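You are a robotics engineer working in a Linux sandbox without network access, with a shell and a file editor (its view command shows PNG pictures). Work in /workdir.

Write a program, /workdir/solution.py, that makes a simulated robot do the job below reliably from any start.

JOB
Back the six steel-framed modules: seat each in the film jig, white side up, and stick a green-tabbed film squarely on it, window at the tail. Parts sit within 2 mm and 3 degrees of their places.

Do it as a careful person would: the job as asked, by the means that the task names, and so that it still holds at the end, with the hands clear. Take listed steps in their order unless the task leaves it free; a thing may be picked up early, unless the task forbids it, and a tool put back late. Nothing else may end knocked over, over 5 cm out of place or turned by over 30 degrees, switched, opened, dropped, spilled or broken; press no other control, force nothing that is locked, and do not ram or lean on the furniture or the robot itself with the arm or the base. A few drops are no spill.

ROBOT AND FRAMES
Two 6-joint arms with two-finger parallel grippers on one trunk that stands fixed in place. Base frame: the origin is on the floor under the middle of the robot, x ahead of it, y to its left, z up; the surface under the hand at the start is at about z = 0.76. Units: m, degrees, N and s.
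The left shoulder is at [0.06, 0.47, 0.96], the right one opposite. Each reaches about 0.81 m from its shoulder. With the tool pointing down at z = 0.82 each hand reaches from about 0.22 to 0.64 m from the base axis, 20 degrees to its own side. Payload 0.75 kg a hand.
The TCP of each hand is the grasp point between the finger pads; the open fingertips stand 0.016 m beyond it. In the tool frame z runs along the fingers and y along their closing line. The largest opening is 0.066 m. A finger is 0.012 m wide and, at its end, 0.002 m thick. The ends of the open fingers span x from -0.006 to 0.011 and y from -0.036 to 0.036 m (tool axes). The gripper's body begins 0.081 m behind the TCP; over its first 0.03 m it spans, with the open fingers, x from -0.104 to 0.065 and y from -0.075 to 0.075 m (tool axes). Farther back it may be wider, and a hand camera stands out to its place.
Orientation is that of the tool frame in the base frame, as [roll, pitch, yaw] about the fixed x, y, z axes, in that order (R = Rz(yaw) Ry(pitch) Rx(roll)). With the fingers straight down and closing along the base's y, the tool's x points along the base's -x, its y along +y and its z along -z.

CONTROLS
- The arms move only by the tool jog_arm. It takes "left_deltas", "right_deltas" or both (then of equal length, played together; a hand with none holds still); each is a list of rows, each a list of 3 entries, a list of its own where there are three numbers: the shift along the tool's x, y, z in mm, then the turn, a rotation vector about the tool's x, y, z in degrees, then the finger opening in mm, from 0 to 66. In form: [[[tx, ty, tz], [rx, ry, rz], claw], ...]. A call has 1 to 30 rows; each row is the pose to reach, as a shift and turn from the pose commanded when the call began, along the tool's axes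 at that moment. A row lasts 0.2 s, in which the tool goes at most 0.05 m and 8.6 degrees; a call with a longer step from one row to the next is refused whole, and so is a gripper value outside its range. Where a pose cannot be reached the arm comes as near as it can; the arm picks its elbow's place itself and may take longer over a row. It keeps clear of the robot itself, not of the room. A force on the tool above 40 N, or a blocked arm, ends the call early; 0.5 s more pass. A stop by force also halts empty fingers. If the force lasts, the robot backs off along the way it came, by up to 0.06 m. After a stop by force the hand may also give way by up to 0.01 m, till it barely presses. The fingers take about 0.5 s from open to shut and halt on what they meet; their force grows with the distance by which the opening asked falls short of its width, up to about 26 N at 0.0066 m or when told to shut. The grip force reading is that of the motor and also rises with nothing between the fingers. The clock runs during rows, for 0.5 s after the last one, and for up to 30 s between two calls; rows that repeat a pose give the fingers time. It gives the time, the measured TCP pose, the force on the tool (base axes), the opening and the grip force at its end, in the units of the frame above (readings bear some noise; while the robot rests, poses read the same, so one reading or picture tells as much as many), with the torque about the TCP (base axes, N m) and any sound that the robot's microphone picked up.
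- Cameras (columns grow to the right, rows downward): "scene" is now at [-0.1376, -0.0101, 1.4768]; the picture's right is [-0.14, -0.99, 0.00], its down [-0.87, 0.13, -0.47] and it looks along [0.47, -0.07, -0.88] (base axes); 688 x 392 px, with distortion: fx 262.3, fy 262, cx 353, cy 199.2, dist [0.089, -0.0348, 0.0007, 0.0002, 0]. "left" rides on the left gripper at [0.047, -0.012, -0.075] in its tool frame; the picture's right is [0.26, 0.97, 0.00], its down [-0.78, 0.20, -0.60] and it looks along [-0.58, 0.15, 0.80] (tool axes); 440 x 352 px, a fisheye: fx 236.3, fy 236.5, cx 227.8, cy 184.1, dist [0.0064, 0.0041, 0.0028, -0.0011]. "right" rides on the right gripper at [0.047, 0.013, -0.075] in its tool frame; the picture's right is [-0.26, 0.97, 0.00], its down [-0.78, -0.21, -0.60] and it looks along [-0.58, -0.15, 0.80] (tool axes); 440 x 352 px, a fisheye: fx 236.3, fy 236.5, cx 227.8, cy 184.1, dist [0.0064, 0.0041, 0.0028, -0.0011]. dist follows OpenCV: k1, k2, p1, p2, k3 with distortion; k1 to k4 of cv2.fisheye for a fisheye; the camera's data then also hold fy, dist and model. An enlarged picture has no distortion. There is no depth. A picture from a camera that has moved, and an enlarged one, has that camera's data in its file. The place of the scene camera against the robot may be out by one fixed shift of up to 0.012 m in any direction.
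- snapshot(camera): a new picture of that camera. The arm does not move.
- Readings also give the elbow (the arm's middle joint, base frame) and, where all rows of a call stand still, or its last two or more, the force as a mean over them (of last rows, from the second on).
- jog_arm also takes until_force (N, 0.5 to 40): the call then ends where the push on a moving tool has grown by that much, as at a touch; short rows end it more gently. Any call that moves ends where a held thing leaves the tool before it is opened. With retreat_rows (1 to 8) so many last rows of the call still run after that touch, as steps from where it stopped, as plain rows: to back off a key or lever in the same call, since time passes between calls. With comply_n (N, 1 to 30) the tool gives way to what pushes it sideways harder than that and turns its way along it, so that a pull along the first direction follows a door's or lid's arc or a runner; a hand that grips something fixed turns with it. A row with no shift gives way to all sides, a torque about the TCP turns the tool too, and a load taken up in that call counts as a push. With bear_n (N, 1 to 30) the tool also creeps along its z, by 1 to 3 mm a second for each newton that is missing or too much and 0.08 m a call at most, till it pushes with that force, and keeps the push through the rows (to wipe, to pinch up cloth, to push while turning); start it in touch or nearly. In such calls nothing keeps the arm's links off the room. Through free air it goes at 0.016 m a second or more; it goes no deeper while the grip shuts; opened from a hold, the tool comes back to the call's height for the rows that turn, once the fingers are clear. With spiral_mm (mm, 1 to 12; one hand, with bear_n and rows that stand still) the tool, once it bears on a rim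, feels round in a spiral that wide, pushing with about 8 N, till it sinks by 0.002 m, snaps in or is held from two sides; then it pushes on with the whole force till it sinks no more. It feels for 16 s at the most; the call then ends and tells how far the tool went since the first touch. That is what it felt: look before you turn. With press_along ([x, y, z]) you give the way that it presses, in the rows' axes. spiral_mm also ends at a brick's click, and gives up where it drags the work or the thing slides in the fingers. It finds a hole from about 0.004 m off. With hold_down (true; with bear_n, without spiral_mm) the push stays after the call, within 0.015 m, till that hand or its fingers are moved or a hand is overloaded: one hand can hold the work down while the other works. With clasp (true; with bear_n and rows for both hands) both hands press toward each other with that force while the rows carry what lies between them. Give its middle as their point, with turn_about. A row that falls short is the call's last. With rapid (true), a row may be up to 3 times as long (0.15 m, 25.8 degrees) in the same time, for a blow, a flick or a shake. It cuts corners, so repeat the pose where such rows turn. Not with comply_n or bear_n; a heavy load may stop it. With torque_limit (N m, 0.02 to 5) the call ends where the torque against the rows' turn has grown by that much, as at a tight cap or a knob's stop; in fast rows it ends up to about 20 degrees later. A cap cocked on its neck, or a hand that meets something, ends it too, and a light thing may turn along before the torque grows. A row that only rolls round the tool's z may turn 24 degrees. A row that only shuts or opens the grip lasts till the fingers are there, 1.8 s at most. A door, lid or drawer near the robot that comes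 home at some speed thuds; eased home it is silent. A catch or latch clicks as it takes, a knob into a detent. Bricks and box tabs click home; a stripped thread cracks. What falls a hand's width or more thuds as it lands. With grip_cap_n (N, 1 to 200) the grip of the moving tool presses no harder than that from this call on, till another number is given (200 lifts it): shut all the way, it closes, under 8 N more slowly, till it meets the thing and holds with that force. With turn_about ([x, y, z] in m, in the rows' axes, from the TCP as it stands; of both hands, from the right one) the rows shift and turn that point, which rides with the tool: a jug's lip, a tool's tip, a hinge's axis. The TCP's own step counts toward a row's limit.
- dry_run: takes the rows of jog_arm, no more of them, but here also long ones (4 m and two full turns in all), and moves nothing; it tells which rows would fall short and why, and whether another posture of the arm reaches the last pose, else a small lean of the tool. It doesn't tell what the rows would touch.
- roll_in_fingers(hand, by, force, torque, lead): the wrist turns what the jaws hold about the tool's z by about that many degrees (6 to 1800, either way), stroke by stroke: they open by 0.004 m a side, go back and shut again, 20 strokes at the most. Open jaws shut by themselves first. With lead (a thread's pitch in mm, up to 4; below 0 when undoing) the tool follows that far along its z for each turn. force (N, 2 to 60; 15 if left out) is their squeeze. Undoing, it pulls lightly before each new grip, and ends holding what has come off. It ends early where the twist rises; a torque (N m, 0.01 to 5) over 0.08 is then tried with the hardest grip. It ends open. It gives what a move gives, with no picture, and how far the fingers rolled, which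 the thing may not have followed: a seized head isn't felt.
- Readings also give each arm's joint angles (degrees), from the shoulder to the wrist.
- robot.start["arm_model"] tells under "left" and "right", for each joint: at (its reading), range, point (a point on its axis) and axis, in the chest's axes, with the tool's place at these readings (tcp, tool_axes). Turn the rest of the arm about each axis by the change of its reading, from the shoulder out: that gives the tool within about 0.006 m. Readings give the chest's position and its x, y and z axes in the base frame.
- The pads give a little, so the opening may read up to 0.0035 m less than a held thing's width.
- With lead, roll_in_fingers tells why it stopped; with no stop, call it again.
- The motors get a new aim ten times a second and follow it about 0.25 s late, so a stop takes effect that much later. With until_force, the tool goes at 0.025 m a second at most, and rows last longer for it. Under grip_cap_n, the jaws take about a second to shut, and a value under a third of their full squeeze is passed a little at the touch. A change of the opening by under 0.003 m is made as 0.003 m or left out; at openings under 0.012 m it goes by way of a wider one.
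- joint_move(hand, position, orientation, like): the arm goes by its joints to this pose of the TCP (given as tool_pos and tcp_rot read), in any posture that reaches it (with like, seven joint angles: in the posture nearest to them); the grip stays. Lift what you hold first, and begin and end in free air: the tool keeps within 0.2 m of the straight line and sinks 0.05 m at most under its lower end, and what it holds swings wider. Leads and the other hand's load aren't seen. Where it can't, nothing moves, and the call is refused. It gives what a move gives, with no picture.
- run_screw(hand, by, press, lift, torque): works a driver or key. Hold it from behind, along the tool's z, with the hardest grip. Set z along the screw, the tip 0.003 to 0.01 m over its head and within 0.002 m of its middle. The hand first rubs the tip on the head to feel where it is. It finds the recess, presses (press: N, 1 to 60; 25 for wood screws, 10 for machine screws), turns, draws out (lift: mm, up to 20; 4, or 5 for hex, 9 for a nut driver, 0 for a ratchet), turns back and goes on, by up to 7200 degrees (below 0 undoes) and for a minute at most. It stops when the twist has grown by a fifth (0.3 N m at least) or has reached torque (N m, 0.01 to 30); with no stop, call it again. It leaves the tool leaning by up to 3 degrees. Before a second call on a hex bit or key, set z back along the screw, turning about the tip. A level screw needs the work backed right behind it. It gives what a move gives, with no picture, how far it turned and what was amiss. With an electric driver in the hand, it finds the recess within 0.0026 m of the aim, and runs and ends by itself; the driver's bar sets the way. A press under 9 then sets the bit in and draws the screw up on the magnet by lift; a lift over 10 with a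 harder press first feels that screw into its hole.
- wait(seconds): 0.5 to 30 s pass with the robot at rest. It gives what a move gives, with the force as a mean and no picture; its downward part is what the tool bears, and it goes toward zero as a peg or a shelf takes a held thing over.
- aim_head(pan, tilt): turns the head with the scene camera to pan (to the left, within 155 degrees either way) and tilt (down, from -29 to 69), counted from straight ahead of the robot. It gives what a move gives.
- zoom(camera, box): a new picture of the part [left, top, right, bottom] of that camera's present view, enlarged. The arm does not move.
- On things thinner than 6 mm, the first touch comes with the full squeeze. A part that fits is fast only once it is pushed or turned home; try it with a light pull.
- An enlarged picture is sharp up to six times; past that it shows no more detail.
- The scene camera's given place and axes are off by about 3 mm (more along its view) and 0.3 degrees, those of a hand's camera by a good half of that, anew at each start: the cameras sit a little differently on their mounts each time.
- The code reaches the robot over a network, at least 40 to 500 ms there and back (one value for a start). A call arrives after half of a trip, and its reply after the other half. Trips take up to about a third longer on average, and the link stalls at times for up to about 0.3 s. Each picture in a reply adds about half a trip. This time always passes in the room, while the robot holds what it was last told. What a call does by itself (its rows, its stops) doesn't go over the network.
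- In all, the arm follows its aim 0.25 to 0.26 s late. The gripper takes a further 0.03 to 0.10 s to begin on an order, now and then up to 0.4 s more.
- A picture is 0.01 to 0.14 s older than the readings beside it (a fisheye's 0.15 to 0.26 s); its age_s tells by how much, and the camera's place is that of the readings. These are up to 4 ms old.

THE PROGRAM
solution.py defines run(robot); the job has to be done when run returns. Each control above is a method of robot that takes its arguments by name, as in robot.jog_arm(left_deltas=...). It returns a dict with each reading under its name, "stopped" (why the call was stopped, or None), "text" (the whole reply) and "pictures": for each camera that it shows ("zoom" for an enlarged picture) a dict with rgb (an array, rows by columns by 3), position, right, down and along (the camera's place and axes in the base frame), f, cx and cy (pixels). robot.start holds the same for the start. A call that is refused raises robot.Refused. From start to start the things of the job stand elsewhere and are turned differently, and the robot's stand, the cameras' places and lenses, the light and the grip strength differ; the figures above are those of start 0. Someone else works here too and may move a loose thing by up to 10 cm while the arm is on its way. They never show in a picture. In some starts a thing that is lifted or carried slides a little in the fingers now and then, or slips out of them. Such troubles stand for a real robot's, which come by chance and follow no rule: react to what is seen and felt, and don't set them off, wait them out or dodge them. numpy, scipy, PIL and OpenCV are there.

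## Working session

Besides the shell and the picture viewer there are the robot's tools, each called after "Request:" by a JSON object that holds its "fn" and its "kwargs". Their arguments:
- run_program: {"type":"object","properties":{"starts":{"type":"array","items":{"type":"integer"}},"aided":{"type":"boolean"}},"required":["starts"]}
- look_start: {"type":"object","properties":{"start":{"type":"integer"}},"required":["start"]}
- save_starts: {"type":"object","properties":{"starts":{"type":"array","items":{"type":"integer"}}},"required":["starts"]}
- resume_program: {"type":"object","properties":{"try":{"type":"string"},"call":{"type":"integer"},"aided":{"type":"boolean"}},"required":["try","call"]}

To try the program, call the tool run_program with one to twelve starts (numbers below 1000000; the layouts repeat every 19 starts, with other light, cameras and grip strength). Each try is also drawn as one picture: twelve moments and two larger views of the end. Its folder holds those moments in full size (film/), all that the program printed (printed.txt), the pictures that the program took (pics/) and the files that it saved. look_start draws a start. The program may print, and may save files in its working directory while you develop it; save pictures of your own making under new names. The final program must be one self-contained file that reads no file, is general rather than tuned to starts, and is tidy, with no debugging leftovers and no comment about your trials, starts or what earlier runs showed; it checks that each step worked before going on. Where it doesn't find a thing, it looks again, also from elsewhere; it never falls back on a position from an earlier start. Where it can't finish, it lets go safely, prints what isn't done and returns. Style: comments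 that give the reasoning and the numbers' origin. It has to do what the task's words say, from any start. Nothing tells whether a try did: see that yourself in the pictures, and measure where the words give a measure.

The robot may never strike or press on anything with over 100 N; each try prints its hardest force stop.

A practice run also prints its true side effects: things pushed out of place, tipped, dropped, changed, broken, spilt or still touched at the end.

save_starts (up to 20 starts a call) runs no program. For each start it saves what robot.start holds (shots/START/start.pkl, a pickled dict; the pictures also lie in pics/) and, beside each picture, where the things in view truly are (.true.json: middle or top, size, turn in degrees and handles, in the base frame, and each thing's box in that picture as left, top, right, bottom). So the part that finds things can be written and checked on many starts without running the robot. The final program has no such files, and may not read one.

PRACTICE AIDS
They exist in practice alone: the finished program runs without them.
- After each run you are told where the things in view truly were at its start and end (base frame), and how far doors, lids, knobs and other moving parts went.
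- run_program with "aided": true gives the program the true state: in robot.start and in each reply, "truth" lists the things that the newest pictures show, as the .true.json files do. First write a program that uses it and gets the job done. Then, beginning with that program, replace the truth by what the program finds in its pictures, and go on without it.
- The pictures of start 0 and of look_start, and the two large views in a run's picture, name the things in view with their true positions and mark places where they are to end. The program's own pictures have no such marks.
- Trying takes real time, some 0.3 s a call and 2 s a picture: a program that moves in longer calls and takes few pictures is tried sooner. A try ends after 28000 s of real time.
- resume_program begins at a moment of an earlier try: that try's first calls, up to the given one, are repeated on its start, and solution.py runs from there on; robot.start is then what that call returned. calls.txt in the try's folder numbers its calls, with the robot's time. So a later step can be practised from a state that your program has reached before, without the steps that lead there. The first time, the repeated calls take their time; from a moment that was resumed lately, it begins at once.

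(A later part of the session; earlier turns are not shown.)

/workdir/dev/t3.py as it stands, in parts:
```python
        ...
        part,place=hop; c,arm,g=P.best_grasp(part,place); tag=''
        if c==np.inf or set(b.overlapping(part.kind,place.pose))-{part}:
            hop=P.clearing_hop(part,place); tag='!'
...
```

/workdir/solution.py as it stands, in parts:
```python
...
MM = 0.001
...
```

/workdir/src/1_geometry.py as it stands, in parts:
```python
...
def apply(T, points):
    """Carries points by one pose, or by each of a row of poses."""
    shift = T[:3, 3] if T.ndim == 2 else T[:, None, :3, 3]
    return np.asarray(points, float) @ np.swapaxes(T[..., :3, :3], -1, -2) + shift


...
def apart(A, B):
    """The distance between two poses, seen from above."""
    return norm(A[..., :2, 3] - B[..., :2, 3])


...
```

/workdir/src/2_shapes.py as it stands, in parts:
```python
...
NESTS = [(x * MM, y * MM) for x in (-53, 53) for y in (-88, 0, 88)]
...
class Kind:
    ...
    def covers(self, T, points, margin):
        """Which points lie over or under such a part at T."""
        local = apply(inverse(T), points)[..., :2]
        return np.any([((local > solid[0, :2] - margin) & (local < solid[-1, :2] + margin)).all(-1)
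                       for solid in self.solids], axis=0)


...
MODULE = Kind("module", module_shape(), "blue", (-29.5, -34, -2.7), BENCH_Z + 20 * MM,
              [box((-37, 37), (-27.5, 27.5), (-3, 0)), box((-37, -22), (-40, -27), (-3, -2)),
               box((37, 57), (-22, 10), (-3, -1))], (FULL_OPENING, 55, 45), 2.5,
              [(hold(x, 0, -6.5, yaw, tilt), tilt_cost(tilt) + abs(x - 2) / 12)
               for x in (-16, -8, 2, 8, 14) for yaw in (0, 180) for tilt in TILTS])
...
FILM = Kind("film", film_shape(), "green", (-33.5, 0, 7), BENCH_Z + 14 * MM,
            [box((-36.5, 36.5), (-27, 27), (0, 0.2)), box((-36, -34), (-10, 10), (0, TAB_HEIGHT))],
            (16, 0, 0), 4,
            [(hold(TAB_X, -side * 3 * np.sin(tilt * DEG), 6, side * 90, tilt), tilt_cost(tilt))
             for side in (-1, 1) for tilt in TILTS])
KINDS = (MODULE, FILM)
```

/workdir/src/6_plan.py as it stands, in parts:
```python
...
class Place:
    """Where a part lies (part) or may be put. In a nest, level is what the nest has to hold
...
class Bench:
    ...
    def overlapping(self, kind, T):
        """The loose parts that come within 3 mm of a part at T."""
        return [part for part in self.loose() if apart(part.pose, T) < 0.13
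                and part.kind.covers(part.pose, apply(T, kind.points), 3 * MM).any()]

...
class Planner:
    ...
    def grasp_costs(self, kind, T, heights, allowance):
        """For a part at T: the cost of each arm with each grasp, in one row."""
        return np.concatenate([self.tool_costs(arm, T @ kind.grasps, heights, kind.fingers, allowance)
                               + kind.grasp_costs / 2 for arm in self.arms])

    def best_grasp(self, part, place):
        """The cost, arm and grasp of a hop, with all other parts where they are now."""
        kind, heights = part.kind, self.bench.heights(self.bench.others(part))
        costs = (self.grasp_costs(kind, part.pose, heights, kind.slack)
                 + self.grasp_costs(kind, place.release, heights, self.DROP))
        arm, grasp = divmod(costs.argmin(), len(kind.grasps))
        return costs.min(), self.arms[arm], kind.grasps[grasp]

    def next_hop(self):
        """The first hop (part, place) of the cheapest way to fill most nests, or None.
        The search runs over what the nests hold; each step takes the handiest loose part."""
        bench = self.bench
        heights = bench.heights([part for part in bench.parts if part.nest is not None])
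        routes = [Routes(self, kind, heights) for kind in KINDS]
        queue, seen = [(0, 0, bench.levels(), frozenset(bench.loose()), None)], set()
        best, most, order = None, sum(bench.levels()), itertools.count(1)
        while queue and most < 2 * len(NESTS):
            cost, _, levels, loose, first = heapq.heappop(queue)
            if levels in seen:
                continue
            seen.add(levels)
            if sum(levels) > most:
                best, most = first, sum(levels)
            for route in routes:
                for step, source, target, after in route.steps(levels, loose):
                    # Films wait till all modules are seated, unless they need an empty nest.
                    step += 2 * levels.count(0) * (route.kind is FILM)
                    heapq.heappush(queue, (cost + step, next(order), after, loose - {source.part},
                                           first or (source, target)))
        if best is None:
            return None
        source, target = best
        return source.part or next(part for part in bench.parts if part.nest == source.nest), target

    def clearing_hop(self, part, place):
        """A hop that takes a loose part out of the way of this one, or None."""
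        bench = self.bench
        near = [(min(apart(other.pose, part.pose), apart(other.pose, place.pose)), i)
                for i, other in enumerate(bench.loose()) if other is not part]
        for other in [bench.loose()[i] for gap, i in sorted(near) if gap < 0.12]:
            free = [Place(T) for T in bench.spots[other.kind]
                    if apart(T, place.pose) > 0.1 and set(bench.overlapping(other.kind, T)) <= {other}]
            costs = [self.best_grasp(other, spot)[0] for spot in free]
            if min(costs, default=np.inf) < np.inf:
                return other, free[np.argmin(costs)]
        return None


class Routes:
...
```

```bash
cd /workdir && python3 - <<'E'
s=open('/workdir/src/6_plan.py').read()
a=s.index('    def next_hop(self):')
s=s[:a]+'''    def next_hop(self):
        """The first hop (part, place) of the cheapest way to fill most nests, or None."""
        bench = self.bench
        heights = bench.heights([part for part in bench.parts
                                 if part.kind is FILM and part.nest is not None])
        routes = [Routes(self, kind, heights) for kind in KINDS]
        while True:
            first, complete = self._search(routes)
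            clearing = None if complete else self._clearing_hop(routes)
            if clearing or not first:
                return clearing
            route, source, target = first
            start, place = route.places[source], route.places[target]
            part = start.part or next(part for part in bench.parts if part.nest == start.nest)
            if self.best_grasp(part, place)[0] < np.inf:
                return part, place
            route.costs[source, target] = np.inf

    def _search(self, routes):
        """Dijkstra's search over what the nests hold; each step takes the handiest loose part."""
        levels, loose = self.bench.levels(), frozenset(self.bench.loose())
        in_way = set().union(*(route.in_way for route in routes))
        queue, seen, order = [(0, 0, levels, loose, None)], set(), itertools.count(1)
        best, most = None, sum(levels)
        while queue and most < 2 * len(NESTS):
            cost, _, levels, loose, first = heapq.heappop(queue)
            if (levels, loose & in_way) in seen:
                continue
            seen.add((levels, loose & in_way))
            if sum(levels) > most:
                best, most = first, sum(levels)
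            for route in routes:
                for step, source, target, after in route.steps(levels, loose, in_way):
                    # Films wait till all modules are seated, unless that costs a hop or more.
                    step += 2 * levels.count(0) * (route.kind is FILM)
                    heapq.heappush(queue, (cost + step, next(order), after,
                                           loose - {route.places[source].part},
                                           first or (route, source, target)))
        return best, most == 2 * len(NESTS)

    def _clearing_hop(self, routes):
        """A hop that takes a loose part from a nest's edge to a free spot, or None."""
        for part in set().union(*(route.in_way for route in routes)):
            free = [Place(T) for T in self.bench.spots[part.kind]
                    if not self.bench.overlapping(part.kind, T)]
            costs = [self.best_grasp(part, spot)[0] for spot in free]
            if min(costs, default=np.inf) < np.inf:
                return part, free[np.argmin(costs)]
        return None


class Routes:
    """The cost of a hop between any two places for one kind of part. Loose parts are left out
    of the heights here, since most of them will be gone by the time of a later hop."""

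    def __init__(self, planner, kind, heights):
        bench = planner.bench
        self.kind, self.places, self.level = kind, bench.places(kind), KINDS.index(kind)
        self.blockers = [set(bench.overlapping(kind, place.pose)) for place in self.places]
        self.in_way = {part for place, parts in zip(self.places, self.blockers) for part in parts
                       if place.nest is not None and bench.levels()[place.nest] <= place.level}
        take, put = (np.array([planner.grasp_costs(kind, place.release, heights, allowance)
                               for place in self.places])
                     for allowance in (kind.slack, planner.DROP))
        poses = np.array([place.pose for place in self.places])
        self.costs = ((take[:, None] + put).min(axis=2) + planner.HOP
                      + [place.cost for place in self.places] + 3 * apart(poses[:, None], poses))

    def steps(self, levels, loose, in_way):
        """Each way to fill a nest a level higher: cost, the first hop's places, levels after."""
        places = list(enumerate(self.places))
        groups = [([i for i, p in places if p.part in loose - in_way], loose)]
        groups += [([i], loose - {p.part}) for i, p in places if p.part in loose & in_way]
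        if self.kind is MODULE:
            # A seated module without a film may go on to another nest.
            groups += [([i], loose) for i, p in places
                       if p.nest is not None and not p.leaning and levels[p.nest] == 1]
        for sources, left in groups:
            free = [(i, p) for i, p in places if not (p.part or self.blockers[i] & left)
                    and (p.nest is None or levels[p.nest] == p.level)]
            if not sources:
                continue
            costs, first = self._cheapest(sources, [i for i, p in free
                                                    if p.level == 0 and not p.leaning])
            for i, goal in free:
                if goal.nest is not None and goal.level == self.level and costs[i] < np.inf:
                    source, after = self.places[first[i, 0]], list(levels)
                    after[goal.nest] += 1
                    if not source.part:
                        after[source.nest] -= 1
                    yield costs[i], *first[i], tuple(after)

    def _cheapest(self, sources, relays):
        """For each place the cost from any source by up to two relays, and that way's first hop."""
        costs = self.costs[sources].min(axis=0)
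        first = np.c_[np.array(sources)[self.costs[sources].argmin(axis=0)], np.arange(len(costs))]
        for _ in range(2 if relays else 0):
            via = costs[relays, None] + self.costs[relays]
            better = via.min(axis=0) < costs
            first[better] = first[relays][via.argmin(axis=0)[better]]
            costs = np.minimum(costs, via.min(axis=0))
        return costs, first


'''
s=s.replace('''        """The loose parts that come within 3 mm of a part at T."""
        return [part for part in self.loose() if apart(part.pose, T) < 0.13
                and part.kind.covers(part.pose, apply(T, kind.points), 3 * MM).any()]''','''        """The loose parts that come within 3 mm of a part at T or of the fingers that hold it."""
        fingers = apply(kind.grasps[kind.grasp_costs.argmin()], kind.fingers[kind.fingers[:, 2] > 0])
        points = apply(T, np.vstack([kind.points, fingers]))
        return [part for part in self.loose() if apart(part.pose, T) < 0.13
                and part.kind.covers(part.pose, points, 3 * MM).any()]''')
open('/workdir/src/6_plan.py','w').write(s)
s=open('/workdir/dev/t3.py').read()
a=s.index("        if c==np.inf or"); b=s.index("        lack=")
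s=s[:a]+s[b:]
open('/workdir/dev/t3.py','w').write(s)
E
(python3 dev/t3.py 0,0 0 1 2 3 4 5 6 7 8 9 > v/p1.txt &  python3 dev/t3.py 0,0 10 11 12 13 14 15 16 17 18 > v/p2.txt; wait); cat v/p1.txt v/p2.txt
```

```text
0 12 12 hops 14 8s m>5L10x2 m>4L40x8+1r4 m>1L10x2 m>2L10x2 m2>3R10x2 m>2L10x2 f>4R10 m2>0R10x2 m>2L10x2 f>5R20 f>0R20 f>3R10 f>2R20 f>1R10
1 12 12 hops 16 8s m>5L27x8 m>2L10x2 m2>1R10x2 m>2L10x2 m2>4R10x2 m>2L10x2 m2>3R10x2 m>2L10x2 m2>0R10x2 m>2L0x2 f>3R10 f>1R10 f>0R20 f>4R10 f>5R20 f>2R20
2 12 12 hops 19 7s m>1~10L34x2 m1>0R20x8 m>2L20x8 m>5L45x2+6r2 m>sL10x2 m>1~10L34x2 m1>4R45x14+2r2 m>sL0x2 m>1~10L34x2 m1>3R27x8 f>1bR20+2 f>5L50r4 m>sL20x-8 m>1~10L34x2 f>4R45 f>3R27 f>2R27 f>1R10 f>0R0
3 12 12 hops 12 7s m>1L10x2 m>4L10x2 m>2L20x2 m>0L10x2 m>3L27x8 m>5L10x2 f>5L27 f>4R20 f>3R10 f>0R10 f>1R20 f>2R27
4 12 12 hops 14 8s m>4L34x8 m>5L10x2 m>1L10x2 m1>3R10x2 m>1L0x2 m>2L10x2 f>2R27 m1>0R10x2 m>1L0x2 f>3R20 f>1R10 f>5R40r3 f>4R27 f>0R10
5 12 12 hops 15 8s m>1L27x8 m>2L0x2 m2>4R27x8 m>2L10x2 m2>0R27x8 m>2L10x2 m>5L27x8 f>0R20 m2>3R27x8 m>2L0x2 f>1R10 f>4R20 f>5R27 f>3R20 f>2R20
6 12 12 hops 15 8s m>1L27x8 m>5L20x14 m>2L0x2 m2>4R27x8 m>2L10x2 m2>0R27x8 m>2L0x2 m2>3R27x8 m>2L0x2 f>4R20 f>1R10 f>0R10 f>5R27 f>3R10 f>2R20
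7 12 10 hops 13 5s f>sR10 m>5L10x2 m>0L10x2 m>1L0x2 m>2L10x2 m>4L20x8 f>2L45 f>sR10 f>4L45 f>1R34 f>0R20 f>sR10 f>5L45
8 12 12 hops 12 7s m>5L10x2 m>3L40x8+1 m>1L10x2 m>4L10x2 m>2L10x2 m>0L10x2 f>1R10 f>5L40 f>0R10 f>4R27 f>3R20 f>2R27
9 12 12 hops 15 8s m>1L27x8 m>2L0x2 m2>4R27x8 m>2L10x2 m2>3R27x8 m>2L0x2 m>5L20x8 f>1R10 m2>0R27x8 m>2L0x2 f>4R20 f>2R20 f>5R27 f>0R20 f>3R10
10 12 12 hops 14 7s m>5L10x2 m>4L34x8 m>1L10x2 m1>0R10x2 m>1L10x2 m1>3R10x2 m>1L10x2 m>2L10x2 f>1R10 f>3R0 f>4R27 f>5R40r3 f>2R27 f>0R10
11 12 12 hops 12 5s m>5L0x2 m>4L10x2 m>3L40x14 m>2L10x2 m>1L10x2 m>0L10x2 f>3R27 f>5L27 f>4R45r2 f>2L45r2 f>0R10 f>1R27
12 12 12 hops 18 6s m>1L27x8 m1>0R34x8 m>4~10L45x-8+9r1 m>2L0x2 m>sL10x2 m>1L34x8 m1>3R34x8 m>sL0x2 m>5L34x8 f>1bR27+2 f>5L34 m>sL10x2 m>1L34x8 f>2R45 f>4~8R45r3 f>3R34 f>1R20 f>0R0
13 12 12 hops 13 6s m>4L10x2 m>3L40x14 m>5L10x2 m>1L10x2 m>2L10x2 m>0L10x2 f>2L20 f>0R10 f>4R45r2 f>1R27 f>3R27 f>sR20 f>5L34
14 12 12 hops 13 8s m>5L10x2 m>4L10x2 m>1L10x2 m1>3R10x2 m>1L10x2 m>2L20x2 m>0L27x8 f>1R10 f>4R10 f>0R20 f>5R27 f>3R10 f>2R20
15 12 12 hops 14 8s m>4L34x8 m>5L10x2 m>1L10x2 m1>0R10x2 m>1L0x2 m1>3R10x2 m>1L10x2 m>2L10x2 f>1R10 f>5R45 f>4R27 f>2R27 f>3R10 f>0R10
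16 12 12 hops 16 9s m>5L34x8 m>2L10x2 m2>1R10x2 m>2L10x2 m2>4R10x2 m>2L10x2 m2>3R10x2 m>2L10x2 f>1R10 m2>0R10x2 m>2L0x2 f>4R10 f>3R10 f>0R20 f>2R10 f>5R20
17 12 12 hops 13 8s m>5L10x2 m>0L34x8 m>1L10x2 m1>3R10x2 m>1L0x2 m>2L10x2 m>4L20x8 f>1R10 f>2R20 f>4R20 f>5R34 f>3R10 f>0R10
18 12 12 hops 12 7s m>4L10x2 m>3L34x8 m>5L10x2 m>1L10x2 m>2L20x2 f>1R20 m>0L10x2 f>5R45 f>0R10 f>4R27 f>3R0 f>2R27
```

```bash
cd /workdir; wc src/*.py; cat src/1_geometry.py src/2_shapes.py
```

```text
   96   346  2578 src/1_geometry.py
  277  1876 13422 src/2_shapes.py
  196  1275 10514 src/3_vision.py
  292  1779 15012 src/4_arm.py
  108   692  5402 src/5_survey.py
  245  1612 12954 src/6_plan.py
 1214  7580 59882 total
import heapq
import itertools

import cv2
import numpy as np
from scipy.spatial.transform import Rotation

MM = 0.001
DEG = np.pi / 180


class Trouble(Exception):
    """A step did not work. The job goes on from a fresh look at the bench."""


# ---------------------------------------------------------------- poses
# A pose is a 4 x 4 matrix; a twist is a small shift and turn in a pose's own axes.

def pose(position=(0, 0, 0), turn=(0, 0, 0)):
    """One pose, or one for each row of positions or rotation vectors."""
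    position, turn = np.array(position, float), np.array(turn, float)
    result = np.zeros(np.broadcast(position, turn).shape[:-1] + (4, 4))
    result[..., :3, :3] = Rotation.from_rotvec(turn).as_matrix()
    result[..., :3, 3], result[..., 3, 3] = position, 1
    return result


def level(position, yaw):
    return pose(position, (0, 0, yaw))


def from_axes(position, axes):
    """The pose with these (rounded) x, y and z axes."""
    u, _, v = np.linalg.svd(np.array(axes, float).T)
    result = pose(position)
    result[:3, :3] = u @ v
    return result


def inverse(T):
    return np.linalg.inv(T)


def apply(T, points):
    """Carries points by one pose, or by each of a row of poses."""
    shift = T[:3, 3] if T.ndim == 2 else T[:, None, :3, 3]
    return np.asarray(points, float) @ np.swapaxes(T[..., :3, :3], -1, -2) + shift


def twisted(T, twist):
    return T @ pose(twist[..., :3], twist[..., 3:])


def twist_between(A, B):
    """The twist that takes A to B."""
    step = inverse(A) @ B
    return np.concatenate([step[..., :3, 3],
                           Rotation.from_matrix(step[..., :3, :3]).as_rotvec()], axis=-1)


def turned_about(point_mm, turn):
    return pose(np.array(point_mm) * MM, turn) @ pose(-np.array(point_mm) * MM)


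def adjoint(T):
    """Carries a twist from T's own axes to those that T is given in."""
    R, p = T[:3, :3], T[:3, 3]
    return np.block([[R, np.cross(p, R.T).T], [np.zeros((3, 3)), R]])


def raised(T, height):
    return pose(np.multiply.outer(height, (0, 0, 1))) @ T


def yaw_of(T):
    return np.arctan2(T[1, 0], T[0, 0])


def tilt_of(T):
    return np.arccos(np.clip(T[2, 2], -1, 1))


def norm(vectors):
    return np.linalg.norm(vectors, axis=-1)


def apart(A, B):
    """The distance between two poses, seen from above."""
    return norm(A[..., :2, 3] - B[..., :2, 3])


def spread(shift_mm, turn_deg):
    """Covariance of a twist, from standard deviations (one number or three)."""
    return np.diag(np.r_[np.ones(3) * shift_mm * MM, np.ones(3) * turn_deg * DEG] ** 2)


# ---------------------------------------------------------------- the things' shapes
# Sizes are in mm, measured in close pictures from several sides. Every part has its origin
# in the middle of its top, x toward the module's tail (the film's window) and z up.

def box(x, y, z):
    return np.array(list(itertools.product(x, y, z)), float) * MM


def rectangle(x, y, z=0):
    return [(x[0], y[0], z), (x[1], y[0], z), (x[1], y[1], z), (x[0], y[1], z)]


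class Shape:
    """Coloured outlines for the exact fit, and coloured spots for the first search."""

    def __init__(self):
        self.lines, self.spots = [], []

    def line(self, a, b, inward, colour, faces=None, weight=1.0):
        """An edge with its colour on the inward side. With the normals of the two faces
        that meet in it, it counts only where it is part of the silhouette."""
        faces = [(0, 0, 1), (0, 0, -1)] if faces is None else faces
        self.lines.append((np.array(a) * MM, np.array(b) * MM, inward, faces, colour, weight))

    def outline(self, corners, colour, skip=(), weight=1.0):
        """A level polygon that has its colour on the left of the way round."""
        corners = np.array(corners, float)
        for i, (a, b) in enumerate(zip(corners, np.roll(corners, -1, axis=0))):
            if i not in skip:
                self.line(a, b, np.cross((0, 0, 1), b - a), colour, weight=weight)

    def prism(self, base, top, colour, open_top=False):
        """A convex solid between two polygons with matching corners."""
        base, top = np.array(base, float), np.array(top, float)
        middle, count = np.vstack([base, top]).mean(axis=0), len(base)

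        def normal(a, b, c):
            n = np.cross(b - a, c - a)
            return n * np.sign(n @ (a - middle))

        sides = [normal(base[i], base[(i + 1) % count], top[i]) for i in range(count)]
        for i in range(count):
            edges = [(base[i], top[i], sides[i - 1])]
            for end in (base,) if open_top else (base, top):
                edges.append((end[i], end[(i + 1) % count], normal(*end[:3])))
            for a, b, other in edges:
                self.line(a, b, middle - a, colour, [sides[i], other])

    def patch(self, points, colour, weight):
        """Points that show this colour (weight > 0) or do not (weight < 0)."""
        self.spots.append((np.array(points, float) * MM, colour, weight))

    def finish(self, pitch_mm):
        """Samples the edges, leaving out the rounded half millimetre at each corner."""
        samples = []
        for a, b, inward, faces, colour, weight in self.lines:
            length = np.linalg.norm(b - a)
            count = max(1, int(round(length / (pitch_mm * MM))))
            for at in 0.5 * MM + (np.arange(count) + 0.5) / count * (length - MM):
                along = (b - a) / length
                samples.append((a + at * along, along, inward / np.linalg.norm(inward),
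                                faces, colour, weight))
        (self.points, self.along, self.inward, self.faces, self.colour,
         self.weight) = map(np.array, zip(*samples))
        self.pitch = pitch_mm * MM
        return self


def grid(x, y, z=0, step=4):
    """Points that fill a level rectangle."""
    axes = [np.linspace(*span, max(1, int(round((span[1] - span[0]) / step)) + 1))
            for span in (x, y)]
    return [(a, b, z) for a in axes[0] for b in axes[1]]


def ring(x, y, z=0, step=4):
    """Points along the rim of a level rectangle with these half sizes."""
    return np.array([p for p in grid((-x, x), (-y, y), z, step)
                     if abs(p[0]) == x or abs(p[1]) == y])


MODULE_HALF = np.array([37.0, 27.5])
MODULE_THICK = 3.0 * MM


def module_shape():
    shape = Shape()
    x, y = (-MODULE_HALF[0], MODULE_HALF[0]), (-MODULE_HALF[1], MODULE_HALF[1])
    # The steel rim, 1 mm wide, looks anything from white to dark, so it counts less.
    shape.outline(rectangle(x, y), "light", weight=0.4)
    shape.outline(rectangle((-35.9, 36.6), (23.1, 26.2)), "yellow")
    shape.outline(rectangle((-36.4, -22.6), (-39.8, -28), -2.7), "blue", skip=(2,))
    shape.outline([(38.5, -21.5, -1.7), (48.5, -21.5, -1.7), (48.5, -11, -1.7),
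                   (41.3, -11, -1.7), (41.3, 9.5, -1.7), (38.5, 9.5, -1.7)],
                  "orange", skip=(1, 5), weight=0.6)
    shape.patch(grid((-33, 33), (-24, 20), step=8), "light", 1.0)
    shape.patch(grid((-33, 33), (24.6, 24.6)), "yellow", 1.0)
    shape.patch(grid((-34, -25), (-38, -30), -2.7, 3), "blue", 1.0)
    shape.patch(grid((40, 47), (-19.5, -13), -1.7, 3), "orange", 0.5)
    shape.patch(grid((-33, 33), (31, 31), step=8) + grid((-17, 33), (-31, -31), step=8)
                + grid((-42, -42), (-24, 24), step=8), "light", -0.5)
    return shape.finish(1.0)


TAB_X, TAB_HALF_WIDTH, TAB_HEIGHT = -34.8, 10.0, 18.5


def film_shape():
    shape = Shape()
    rim = [(-36.5, -27), (35.2, -27), (35.2, -22.8), (31.4, -22.8), (31.4, -24), (7.4, -24),
           (7.4, 3), (36.5, 3), (36.5, 27), (4.1, 27), (4.1, 23.6), (-12.8, 23.6),
           (-12.8, 27), (-36.5, 27)]
    shape.outline([(x, y, 0) for x, y in rim], "black", skip=(3,))
    shape.outline(rectangle((-20.5, -9.4), (-8.6, 2.6))[::-1], "black")
    y, top = TAB_HALF_WIDTH, TAB_HEIGHT
    shape.outline(rectangle((TAB_X, -24.9), (-y, y)), "green", skip=(3,))
    for a, b, inward in [((-y, 1), (-y, top - 3), (0, 1, 0)), ((y, 1), (y, top - 3), (0, -1, 0)),
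                         ((3 - y, top), (y - 3, top), (0, 0, -1))]:
        shape.line((TAB_X, *a), (TAB_X, *b), np.array(inward), "green", weight=0.3)
    shape.patch(grid((-34, 34), (13, 21), step=6) + grid((-34, 5), (-24, -13), step=6)
                + grid((-6, 5), (-8, 8), step=6), "black", 1.5)
    shape.patch(grid((11, 35), (-20, 0), step=6) + grid((-17, -13), (-5, -1)), "black", -0.6)
    shape.patch(grid((-34, 34), (30, 30), step=6) + grid((-34, 34), (-30, -30), step=6)
                + grid((40, 40), (5, 25), step=6) + grid((-40, -40), (-25, 25), step=6),
                "black", -0.7)
    shape.patch(grid((-32, -27), (-8, 8)) + [(TAB_X, b, c) for b in (-7, 0, 7) for c in (5, 10, 15)],
                "green", 0.8)
    return shape.finish(1.0)


# The jig's origin lies level with the tops of its six pedestals, 22 mm over the bench.
BENCH_Z = 0.76
JIG_Z = BENCH_Z + 22 * MM
NESTS = [(x * MM, y * MM) for x in (-53, 53) for y in (-88, 0, 88)]
POST_TOP = 7.2
# Guide posts of a nest: the axis across them, their side, and their span along the other axis.
POSTS = [(1, 1, (-34, -22)), (1, 1, (22, 34)), (1, -1, (-21, -13)), (1, -1, (22, 34)),
         (0, -1, (-14, 14)), (0, 1, (14, 26))]
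NEST_HALF = (37.35, 27.75)


def jig_shape():
    shape, floor, tops, gaps = Shape(), -11.75, [], []
    for x, y in np.array(NESTS) / MM:
        shift = np.array([x, y, 0])
        shape.prism(*(rectangle((-29.85, 29.85), (-17.85, 17.85), z) + shift
                      for z in (floor, -0.2)), "orange")
        for axis, side, span in POSTS:
            # 6 mm thick, with a lead-in of 2.5 mm over the top 3.7 mm.
            section = [(0, floor), (6.05, floor), (6.05, POST_TOP), (2.5, POST_TOP), (0, 3.5)]
            ends = np.array([[(side * (NEST_HALF[axis] + out), at, z) for out, z in section]
                             for at in span])
            ends = (ends[..., [1, 0, 2]] if axis else ends) + shift
            shape.prism(*ends, "orange")
            tops += [ends[:, 2:].mean(axis=(0, 1)), ends.mean(axis=(0, 1))]
        shape.patch(grid((-26, 26), (-14, 14), step=13) + shift, "orange", 1 / 6)
        gaps += list(grid((0, 10), (-50, 50), floor, 10) + shift)
    shape.patch(tops, "orange", 1.0)
    shape.patch([p for p in gaps if abs((p[1] + 44) % 88 - 44) > 28], "orange", -1.0)
    return shape.finish(1.5)


JIG = jig_shape()


def jig_solids():
    solids = [box((-105, 105), (-137, 137), (-22, -11.75))]
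    for x, y in NESTS:
        solids.append(box((-30, 30), (-18, 18), (-12, 0)) + (x, y, 0))
        for axis, side, span in POSTS:
            across = side * (NEST_HALF[axis] + np.array([0, 6]))
            solids.append(box(*((span, across) if axis else (across, span)), (-12, POST_TOP))
                          + (x, y, 0))
    return solids


# A finger is a wedge with a slight toe-in. The middle of its 10 mm tip, in tool axes:
TIP = np.array([4.0, 0.0, 16.0]) * MM
FULL_OPENING = 66.0


def finger_section(opening_mm, side, back_mm):
    """The corners of a finger's cross-section, so far back from its tip."""
    x = (-0.9 - 0.35 * back_mm, 8.9 + 0.24 * back_mm)
    y = side * (opening_mm / 2 + np.array([0.24 + 0.09 * back_mm, 2.0 + 0.35 * back_mm]))
    return rectangle(x, y, 16 - back_mm)


def finger_solids(opening_mm):
    """Each finger's wedge and its knuckle."""
    return [solid for side in (-1, 1) for solid in (
        np.vstack([finger_section(opening_mm, side, back) for back in (0, 70)]) * MM,
        box((24, 30.5), side * (opening_mm / 2 + np.array([4, 28])), (-50, -60)))]


def fingertips_shape(opening_mm):
    shape = Shape()
    for side in (-1, 1):
        shape.prism(finger_section(opening_mm, side, 0), finger_section(opening_mm, side, 25),
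                    "black", open_top=True)
    return shape.finish(1.0)


def finger_points(openings_mm):
    """Points on the fingers' edges and faces, at these openings."""
    sections = np.array([finger_section(opening, side, back) for opening in openings_mm
                         for side in (-1, 1) for back in range(0, 64, 4)]) * MM
    return np.vstack([*sections, *(sections[:, ::2] + sections[:, 1::2]) / 2])


def body_points():
    """Points on the rest of the gripper: the fingers' rail, the camera, the bracket that stands
    out opposite to it, and the wrist. Each is a strip between two (x, z), with its half width."""
    strips = [((-30, -81), (30, -81), 75), ((-30, -105), (30, -105), 75),
              ((-28, -54), (31, -50), 55), ((40, -78), (60, -68), 24), ((60, -68), (70, -82), 24),
              ((-40, -90), (-97, -104), 21), ((-97, -104), (-107, -108), 21),
              ((-107, -108), (-116, -134), 21), ((-45, -200), (45, -200), 45)]
    return np.array([(x, y, z) for a, b, half in strips
                     for x, z in np.linspace(a, b, int(norm(np.subtract(a, b)) / 14) + 2)
                     for y in np.linspace(-half, half, half // 7 + 1)]) * MM


BODY = body_points()
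DOWN = pose(turn=(0, np.pi, 0))
# A tilt about the closing line takes the wrist toward the yaw's direction and so adds up to
# 0.16 m of reach. Above zero it brings the camera over the work, below zero down beside it.
TILTS = np.array([-30, -20, -10, 0, 10, 20, 27, 34, 40, 45, 50])


def hold(x, y, lowest_mm, yaw_deg, tilt_deg):
    """A pose of the tool, by where its fingertips are and how high their lower corner is."""
    z = lowest_mm + 5 * np.sin(abs(tilt_deg) * DEG)
    return (level(np.array([x, y, z]) * MM, yaw_deg * DEG) @ DOWN
            @ pose(turn=(0, tilt_deg * DEG, 0)) @ pose(-TIP))


def tilt_cost(tilt_deg):
    """From upright to 27 degrees the camera sees best and the hand is well clear of the bench."""
    return max(-tilt_deg / 10, (tilt_deg - 27) / 10, abs(tilt_deg - 15) / 100)


class Kind:
    """What sets modules and films apart. The grasps are poses of the tool in the part's axes,
    each with a cost; a grasp may be taken higher by the slack where something is in the way."""

    def __init__(self, name, shape, colour, tab_mm, usual_z, solids, claws, slack_mm, grasps):
        self.name, self.shape, self.colour, self.usual_z = name, shape, colour, usual_z
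        self.tab, self.solids, self.slack = np.array(tab_mm) * MM, solids, slack_mm * MM
        self.opening, self.width, self.squeeze = claws
        self.grasps, self.grasp_costs = map(np.array, zip(*grasps))
        self.fingers = finger_points((self.opening, self.width))
        self.points = np.vstack([grid(*np.transpose([solid[0], solid[-1]])[:2] / MM,
                                      solid[0, 2] / MM, 7) for solid in solids]) * MM

    def covers(self, T, points, margin):
        """Which points lie over or under such a part at T."""
        local = apply(inverse(T), points)[..., :2]
        return np.any([((local > solid[0, :2] - margin) & (local < solid[-1, :2] + margin)).all(-1)
                       for solid in self.solids], axis=0)


# A module is taken by its long edges, between the posts, the tips 3.5 mm under its bottom.
# Asking for 10 mm less than its width gives nearly the full squeeze.
MODULE = Kind("module", module_shape(), "blue", (-29.5, -34, -2.7), BENCH_Z + 20 * MM,
              [box((-37, 37), (-27.5, 27.5), (-3, 0)), box((-37, -22), (-40, -27), (-3, -2)),
               box((37, 57), (-22, 10), (-3, -1))], (FULL_OPENING, 55, 45), 2.5,
              [(hold(x, 0, -6.5, yaw, tilt), tilt_cost(tilt) + abs(x - 2) / 12)
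               for x in (-16, -8, 2, 8, 14) for yaw in (0, 180) for tilt in TILTS])
# A film is pinched by its upright tab, high enough to clear the posts, and never by its glue.
FILM = Kind("film", film_shape(), "green", (-33.5, 0, 7), BENCH_Z + 14 * MM,
            [box((-36.5, 36.5), (-27, 27), (0, 0.2)), box((-36, -34), (-10, 10), (0, TAB_HEIGHT))],
            (16, 0, 0), 4,
            [(hold(TAB_X, -side * 3 * np.sin(tilt * DEG), 6, side * 90, tilt), tilt_cost(tilt))
             for side in (-1, 1) for tilt in TILTS])
KINDS = (MODULE, FILM)
```

```bash
cd /workdir; cat src/3_vision.py
```

```text
# ---------------------------------------------------------------- seeing

# A fixed cloud of 150 twists of unit spread; the first is none.
SCATTER = np.random.default_rng(0).normal(size=(150, 6)) * (np.arange(150) > 0)[:, None]


def ramp(value, low, high):
    return np.clip((value - low) / (high - low), 0, 1)


def camera_of(picture):
    return from_axes(picture["position"], [picture[axis] for axis in ("right", "down", "along")])


def window(picture, local):
    """The box of a camera's whole picture that holds these points, given in its own axes."""
    aside = norm(local[:, :2]) + 1e-9
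    angle = np.arctan2(aside, local[:, 2])
    radius = angle if picture["model"] == "fisheye" else np.tan(np.minimum(angle, 1.0))
    radius = radius * (1 + picture["dist"][0] * radius ** 2 + picture["dist"][1] * radius ** 4)
    pixels = picture["f"] * local[:, :2] * (radius / aside)[:, None] + (picture["cx"], picture["cy"])
    size = np.array(picture["rgb"].shape[1::-1])
    low = np.clip(pixels.min(axis=0), 0, size - 40)
    return [int(v) for v in (*low, *np.clip(pixels.max(axis=0), low + 40, size))]


def shifts(T, reach, step, yaws=(0,)):
    """A grid of poses about T: level shifts, and turns about its own z."""
    steps = np.arange(-round(reach / step), round(reach / step) + 1) * step
    moves = pose([(x, y, 0) for x in steps for y in steps])
    return np.concatenate([moves @ T @ level((0, 0, 0), yaw * DEG) for yaw in yaws])


class View:
    """An enlarged picture (these have no distortion) and the pose of its camera."""

    def __init__(self, picture):
        self.f, self.centre = picture["f"], np.array([picture["cx"], picture["cy"]])
        self.camera = camera_of(picture)
        self.rgb = cv2.GaussianBlur(picture["rgb"].astype(np.float32), (0, 0), 0.7)
        self.size = np.array(self.rgb.shape[1::-1])
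        self.hidden = np.zeros(self.rgb.shape[:2], np.uint8)
        self.colours = self._colours()

    def _colours(self):
        """How much each pixel looks like each colour, 0 to 1. Hues are ratios, taken after
        balancing on the palest pixels, so that light and colour cast matter little."""
        rgb = cv2.GaussianBlur(self.rgb, (0, 0), 0.5)
        low, high = rgb.min(axis=2), rgb.max(axis=2)
        pale = (low > 0.7 * high) & (low > 110) & (high < 245)
        if pale.sum() > 500:
            white = np.median(rgb[pale], axis=0)
            rgb = rgb * (white.mean() / white)
        r, g, b = np.moveaxis(rgb, 2, 0)
        low, high = rgb.min(axis=2), rgb.max(axis=2)
        scale = high + 15
        grey = 1 - ramp((high - low) / scale, 0.2, 0.36)
        warm = ramp((r - b) / scale, 0.18, 0.34)
        reddish = ramp((r - g) / (np.abs(r - b) + 5), 0.26, 0.42)
        return {"orange": warm * reddish,
                "yellow": ramp((np.minimum(r, g) - b) / scale, 0.12, 0.28) * (1 - reddish),
                "blue": ramp((b - np.maximum(r, g)) / scale, 0.12, 0.26),
                "green": ramp((g - np.maximum(r, b)) / scale, 0.13, 0.27),
                "black": grey * (1 - ramp(high, 80, 125)),
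                "light": np.maximum(grey, warm * (1 - reddish)) * ramp(high, 75, 125)}

    def project(self, points):
        """Pixels of points in the base frame; what is behind the camera falls far outside."""
        local = apply(inverse(self.camera), points)
        return self.f * local[..., :2] / np.maximum(local[..., 2:], 1e-4) + self.centre

    def on_plane(self, pixel, z):
        ray = self.camera[:3, :3] @ np.r_[(np.asarray(pixel) - self.centre) / self.f, 1]
        return self.camera[:3, 3] + ray * (z - self.camera[2, 3]) / ray[2]

    def hide(self, points):
        """Marks what a convex thing with these corners covers, plus two pixels."""
        hull = cv2.convexHull(np.clip(self.project(points), -5000, 5000).astype(np.int32))
        cv2.fillConvexPoly(self.hidden, hull, 1)
        cv2.polylines(self.hidden, [hull], True, 1, 5)

    def sample(self, image, pixels, outside=0):
        pixels = np.clip(pixels, -9, 9999).astype(np.float32)
        flat = pixels.reshape(-1, pixels.shape[-2], 2)
        values = np.concatenate([cv2.remap(image, flat[i:i + 30000], None, cv2.INTER_LINEAR,
                                           borderValue=outside)
                                 for i in range(0, len(flat), 30000)])
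        return values.reshape(pixels.shape[:-1] + image.shape[2:])

    def shows(self, pixels):
        return self.sample(self.hidden, pixels, outside=1) == 0

    def share(self, colour, points):
        """How much of these points shows the colour."""
        return self.sample(self.colours[colour], self.project(points)).mean(axis=-1)

    def blobs(self, colour, z):
        """The middles of the colour's patches, taken to lie at this height."""
        mask = cv2.morphologyEx(((self.colours[colour] > 0.4) & (self.hidden == 0)).astype(np.uint8),
                                cv2.MORPH_OPEN, np.ones((3, 3), np.uint8))
        middles = cv2.connectedComponentsWithStats(mask)[3][1:]
        return [self.on_plane(pixel, z) for pixel in middles]

    def match(self, shape, poses):
        """How well the shape's spots agree with the picture at each pose, -1 to 1."""
        score, total = 0, 0
        for points, colour, weight in shape.spots:
            pixels = self.project(apply(poses, points))
            agree = (2 * self.sample(self.colours[colour], pixels) - 1) * self.shows(pixels)
            score, total = score + weight * agree.mean(axis=1), total + abs(weight)
        return score / total

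    def search(self, shape, guesses, covariance):
        """The best match among the guesses, improved by scattered tries of shrinking size."""
        best = guesses[self.match(shape, guesses).argmax()]
        scatter = SCATTER @ np.linalg.cholesky(covariance + 1e-12 * np.eye(6)).T
        for scale in (1, 1, 0.6, 0.6, 0.3):
            tries = twisted(best, scale * scatter)
            best = tries[self.match(shape, tries).argmax()]
        return best

    def _silhouette(self, shape, T):
        """The shape's edge samples in sight: indices, pixels, outward normals, spacing."""
        eye = apply(inverse(T), self.camera[:3, 3])
        facing = np.einsum("nfk,nk->nf", shape.faces, eye - shape.points)
        index = np.flatnonzero(facing[:, 0] * facing[:, 1] <= 0)
        pixels = self.project(apply(T, shape.points[index]))
        keep = self.shows(pixels[None])[0] & (np.abs(pixels - self.size / 2)
                                              < self.size / 2 - 4).all(axis=1)
        index, pixels = index[keep], pixels[keep]
        along, inward = (self.project(apply(T, shape.points[index] + 1e-4 * way[index])) - pixels
                         for way in (shape.along, shape.inward))
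        length = np.linalg.norm(along, axis=1) + 1e-9
        normals = along[:, ::-1] * (1, -1) / length[:, None]
        normals *= np.where((normals * inward).sum(axis=1) > 0, -1, 1)[:, None]
        return index, pixels, normals, length * shape.pitch / 1e-4

    def _edges(self, pixels, normals, colours, reach):
        """How far along each normal its colour ends (pixels), and where it does at all.
        The colour picks the edge; the steepest change of the picture places it."""
        steps = np.arange(-reach - 2, reach + 2.01, 0.5)
        line = pixels[:, None] + steps[None, :, None] * normals[:, None]
        inside = np.zeros(line.shape[:2], np.float32)
        for colour in set(colours):
            inside[colours == colour] = self.sample(self.colours[colour], line[colours == colour])
        rgb = self.sample(self.rgb, line)
        slope = np.linalg.norm(np.gradient(rgb, axis=1), axis=2)
        ends = np.zeros_like(inside)
        ends[:, 4:-4] = inside[:, :-8] * (1 - inside[:, 8:])
        ends *= self.shows(line)
        peak = (slope >= np.roll(slope, 1, axis=1)) & (slope > np.roll(slope, -1, axis=1))
        merit = ends * peak * np.sqrt(slope) * np.exp(-0.7 * (steps / reach) ** 2)
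        best, row = np.clip(merit.argmax(axis=1), 1, len(steps) - 2), np.arange(len(pixels))
        before, at, after = (slope[row, best + i] for i in (-1, 0, 1))
        fine = 0.25 * (before - after) / np.minimum(before - 2 * at + after, -1e-6)
        return steps[best] + np.clip(fine, -0.5, 0.5), (ends[row, best] > 0.3) & (at > 2)

    def fit(self, shape, start, expected, covariance, reach=10):
        """Moves the shape from start till its outlines lie on the picture's edges, weighed
        against the expected pose and its covariance. Edges far from the rest are ignored."""
        T, prior = start, np.linalg.inv(covariance)
        result = Fit(T, np.zeros((6, 6)), 0.0, 0.0)
        for reach in [r for r in (16, 10, 7, 5) if r <= reach] + [3.5, 2.5, 2.5]:
            index, pixels, normals, spacing = self._silhouette(shape, T)
            if len(index) < 10:
                break
            shift, found = self._edges(pixels, normals, shape.colour[index], reach)
            points, normals = shape.points[index][found], normals[found]
            goal = (pixels[found] + shift[found, None] * normals)
            length = (shape.weight[index] * spacing)[found]
            for _ in range(4):
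                to_camera = inverse(self.camera) @ T
                local = apply(to_camera, points)
                miss = ((goal - self.project(apply(T, points))) * normals).sum(axis=1)
                pull = np.c_[normals, -(normals * local[:, :2]).sum(axis=1) / local[:, 2]]
                pull = pull * self.f / local[:, 2:] @ to_camera[:3, :3]
                jacobian = np.c_[pull, np.cross(points, pull)]
                # An edge 60 pixels long is taken to be good to 0.3 pixels.
                weight = length / 60 / 0.3 ** 2 / (1 + (miss / (0.45 * reach)) ** 2) ** 2
                information = jacobian.T @ (jacobian * weight[:, None])
                T = twisted(T, np.linalg.solve(
                    information + prior,
                    jacobian.T @ (weight * miss) - prior @ twist_between(expected, T)))
            good = spacing[found][np.abs(miss) < 1].sum()
            result = Fit(T, information, good / spacing.sum(), good)
        return result


class Fit:
    """A fitted pose, what the picture tells about it (an inverse covariance), and how much
    of the outline in sight lies on edges: as a share and in pixels."""

    def __init__(self, T, information, share, length):
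        self.pose, self.information, self.share, self.length = T, information, share, length
```

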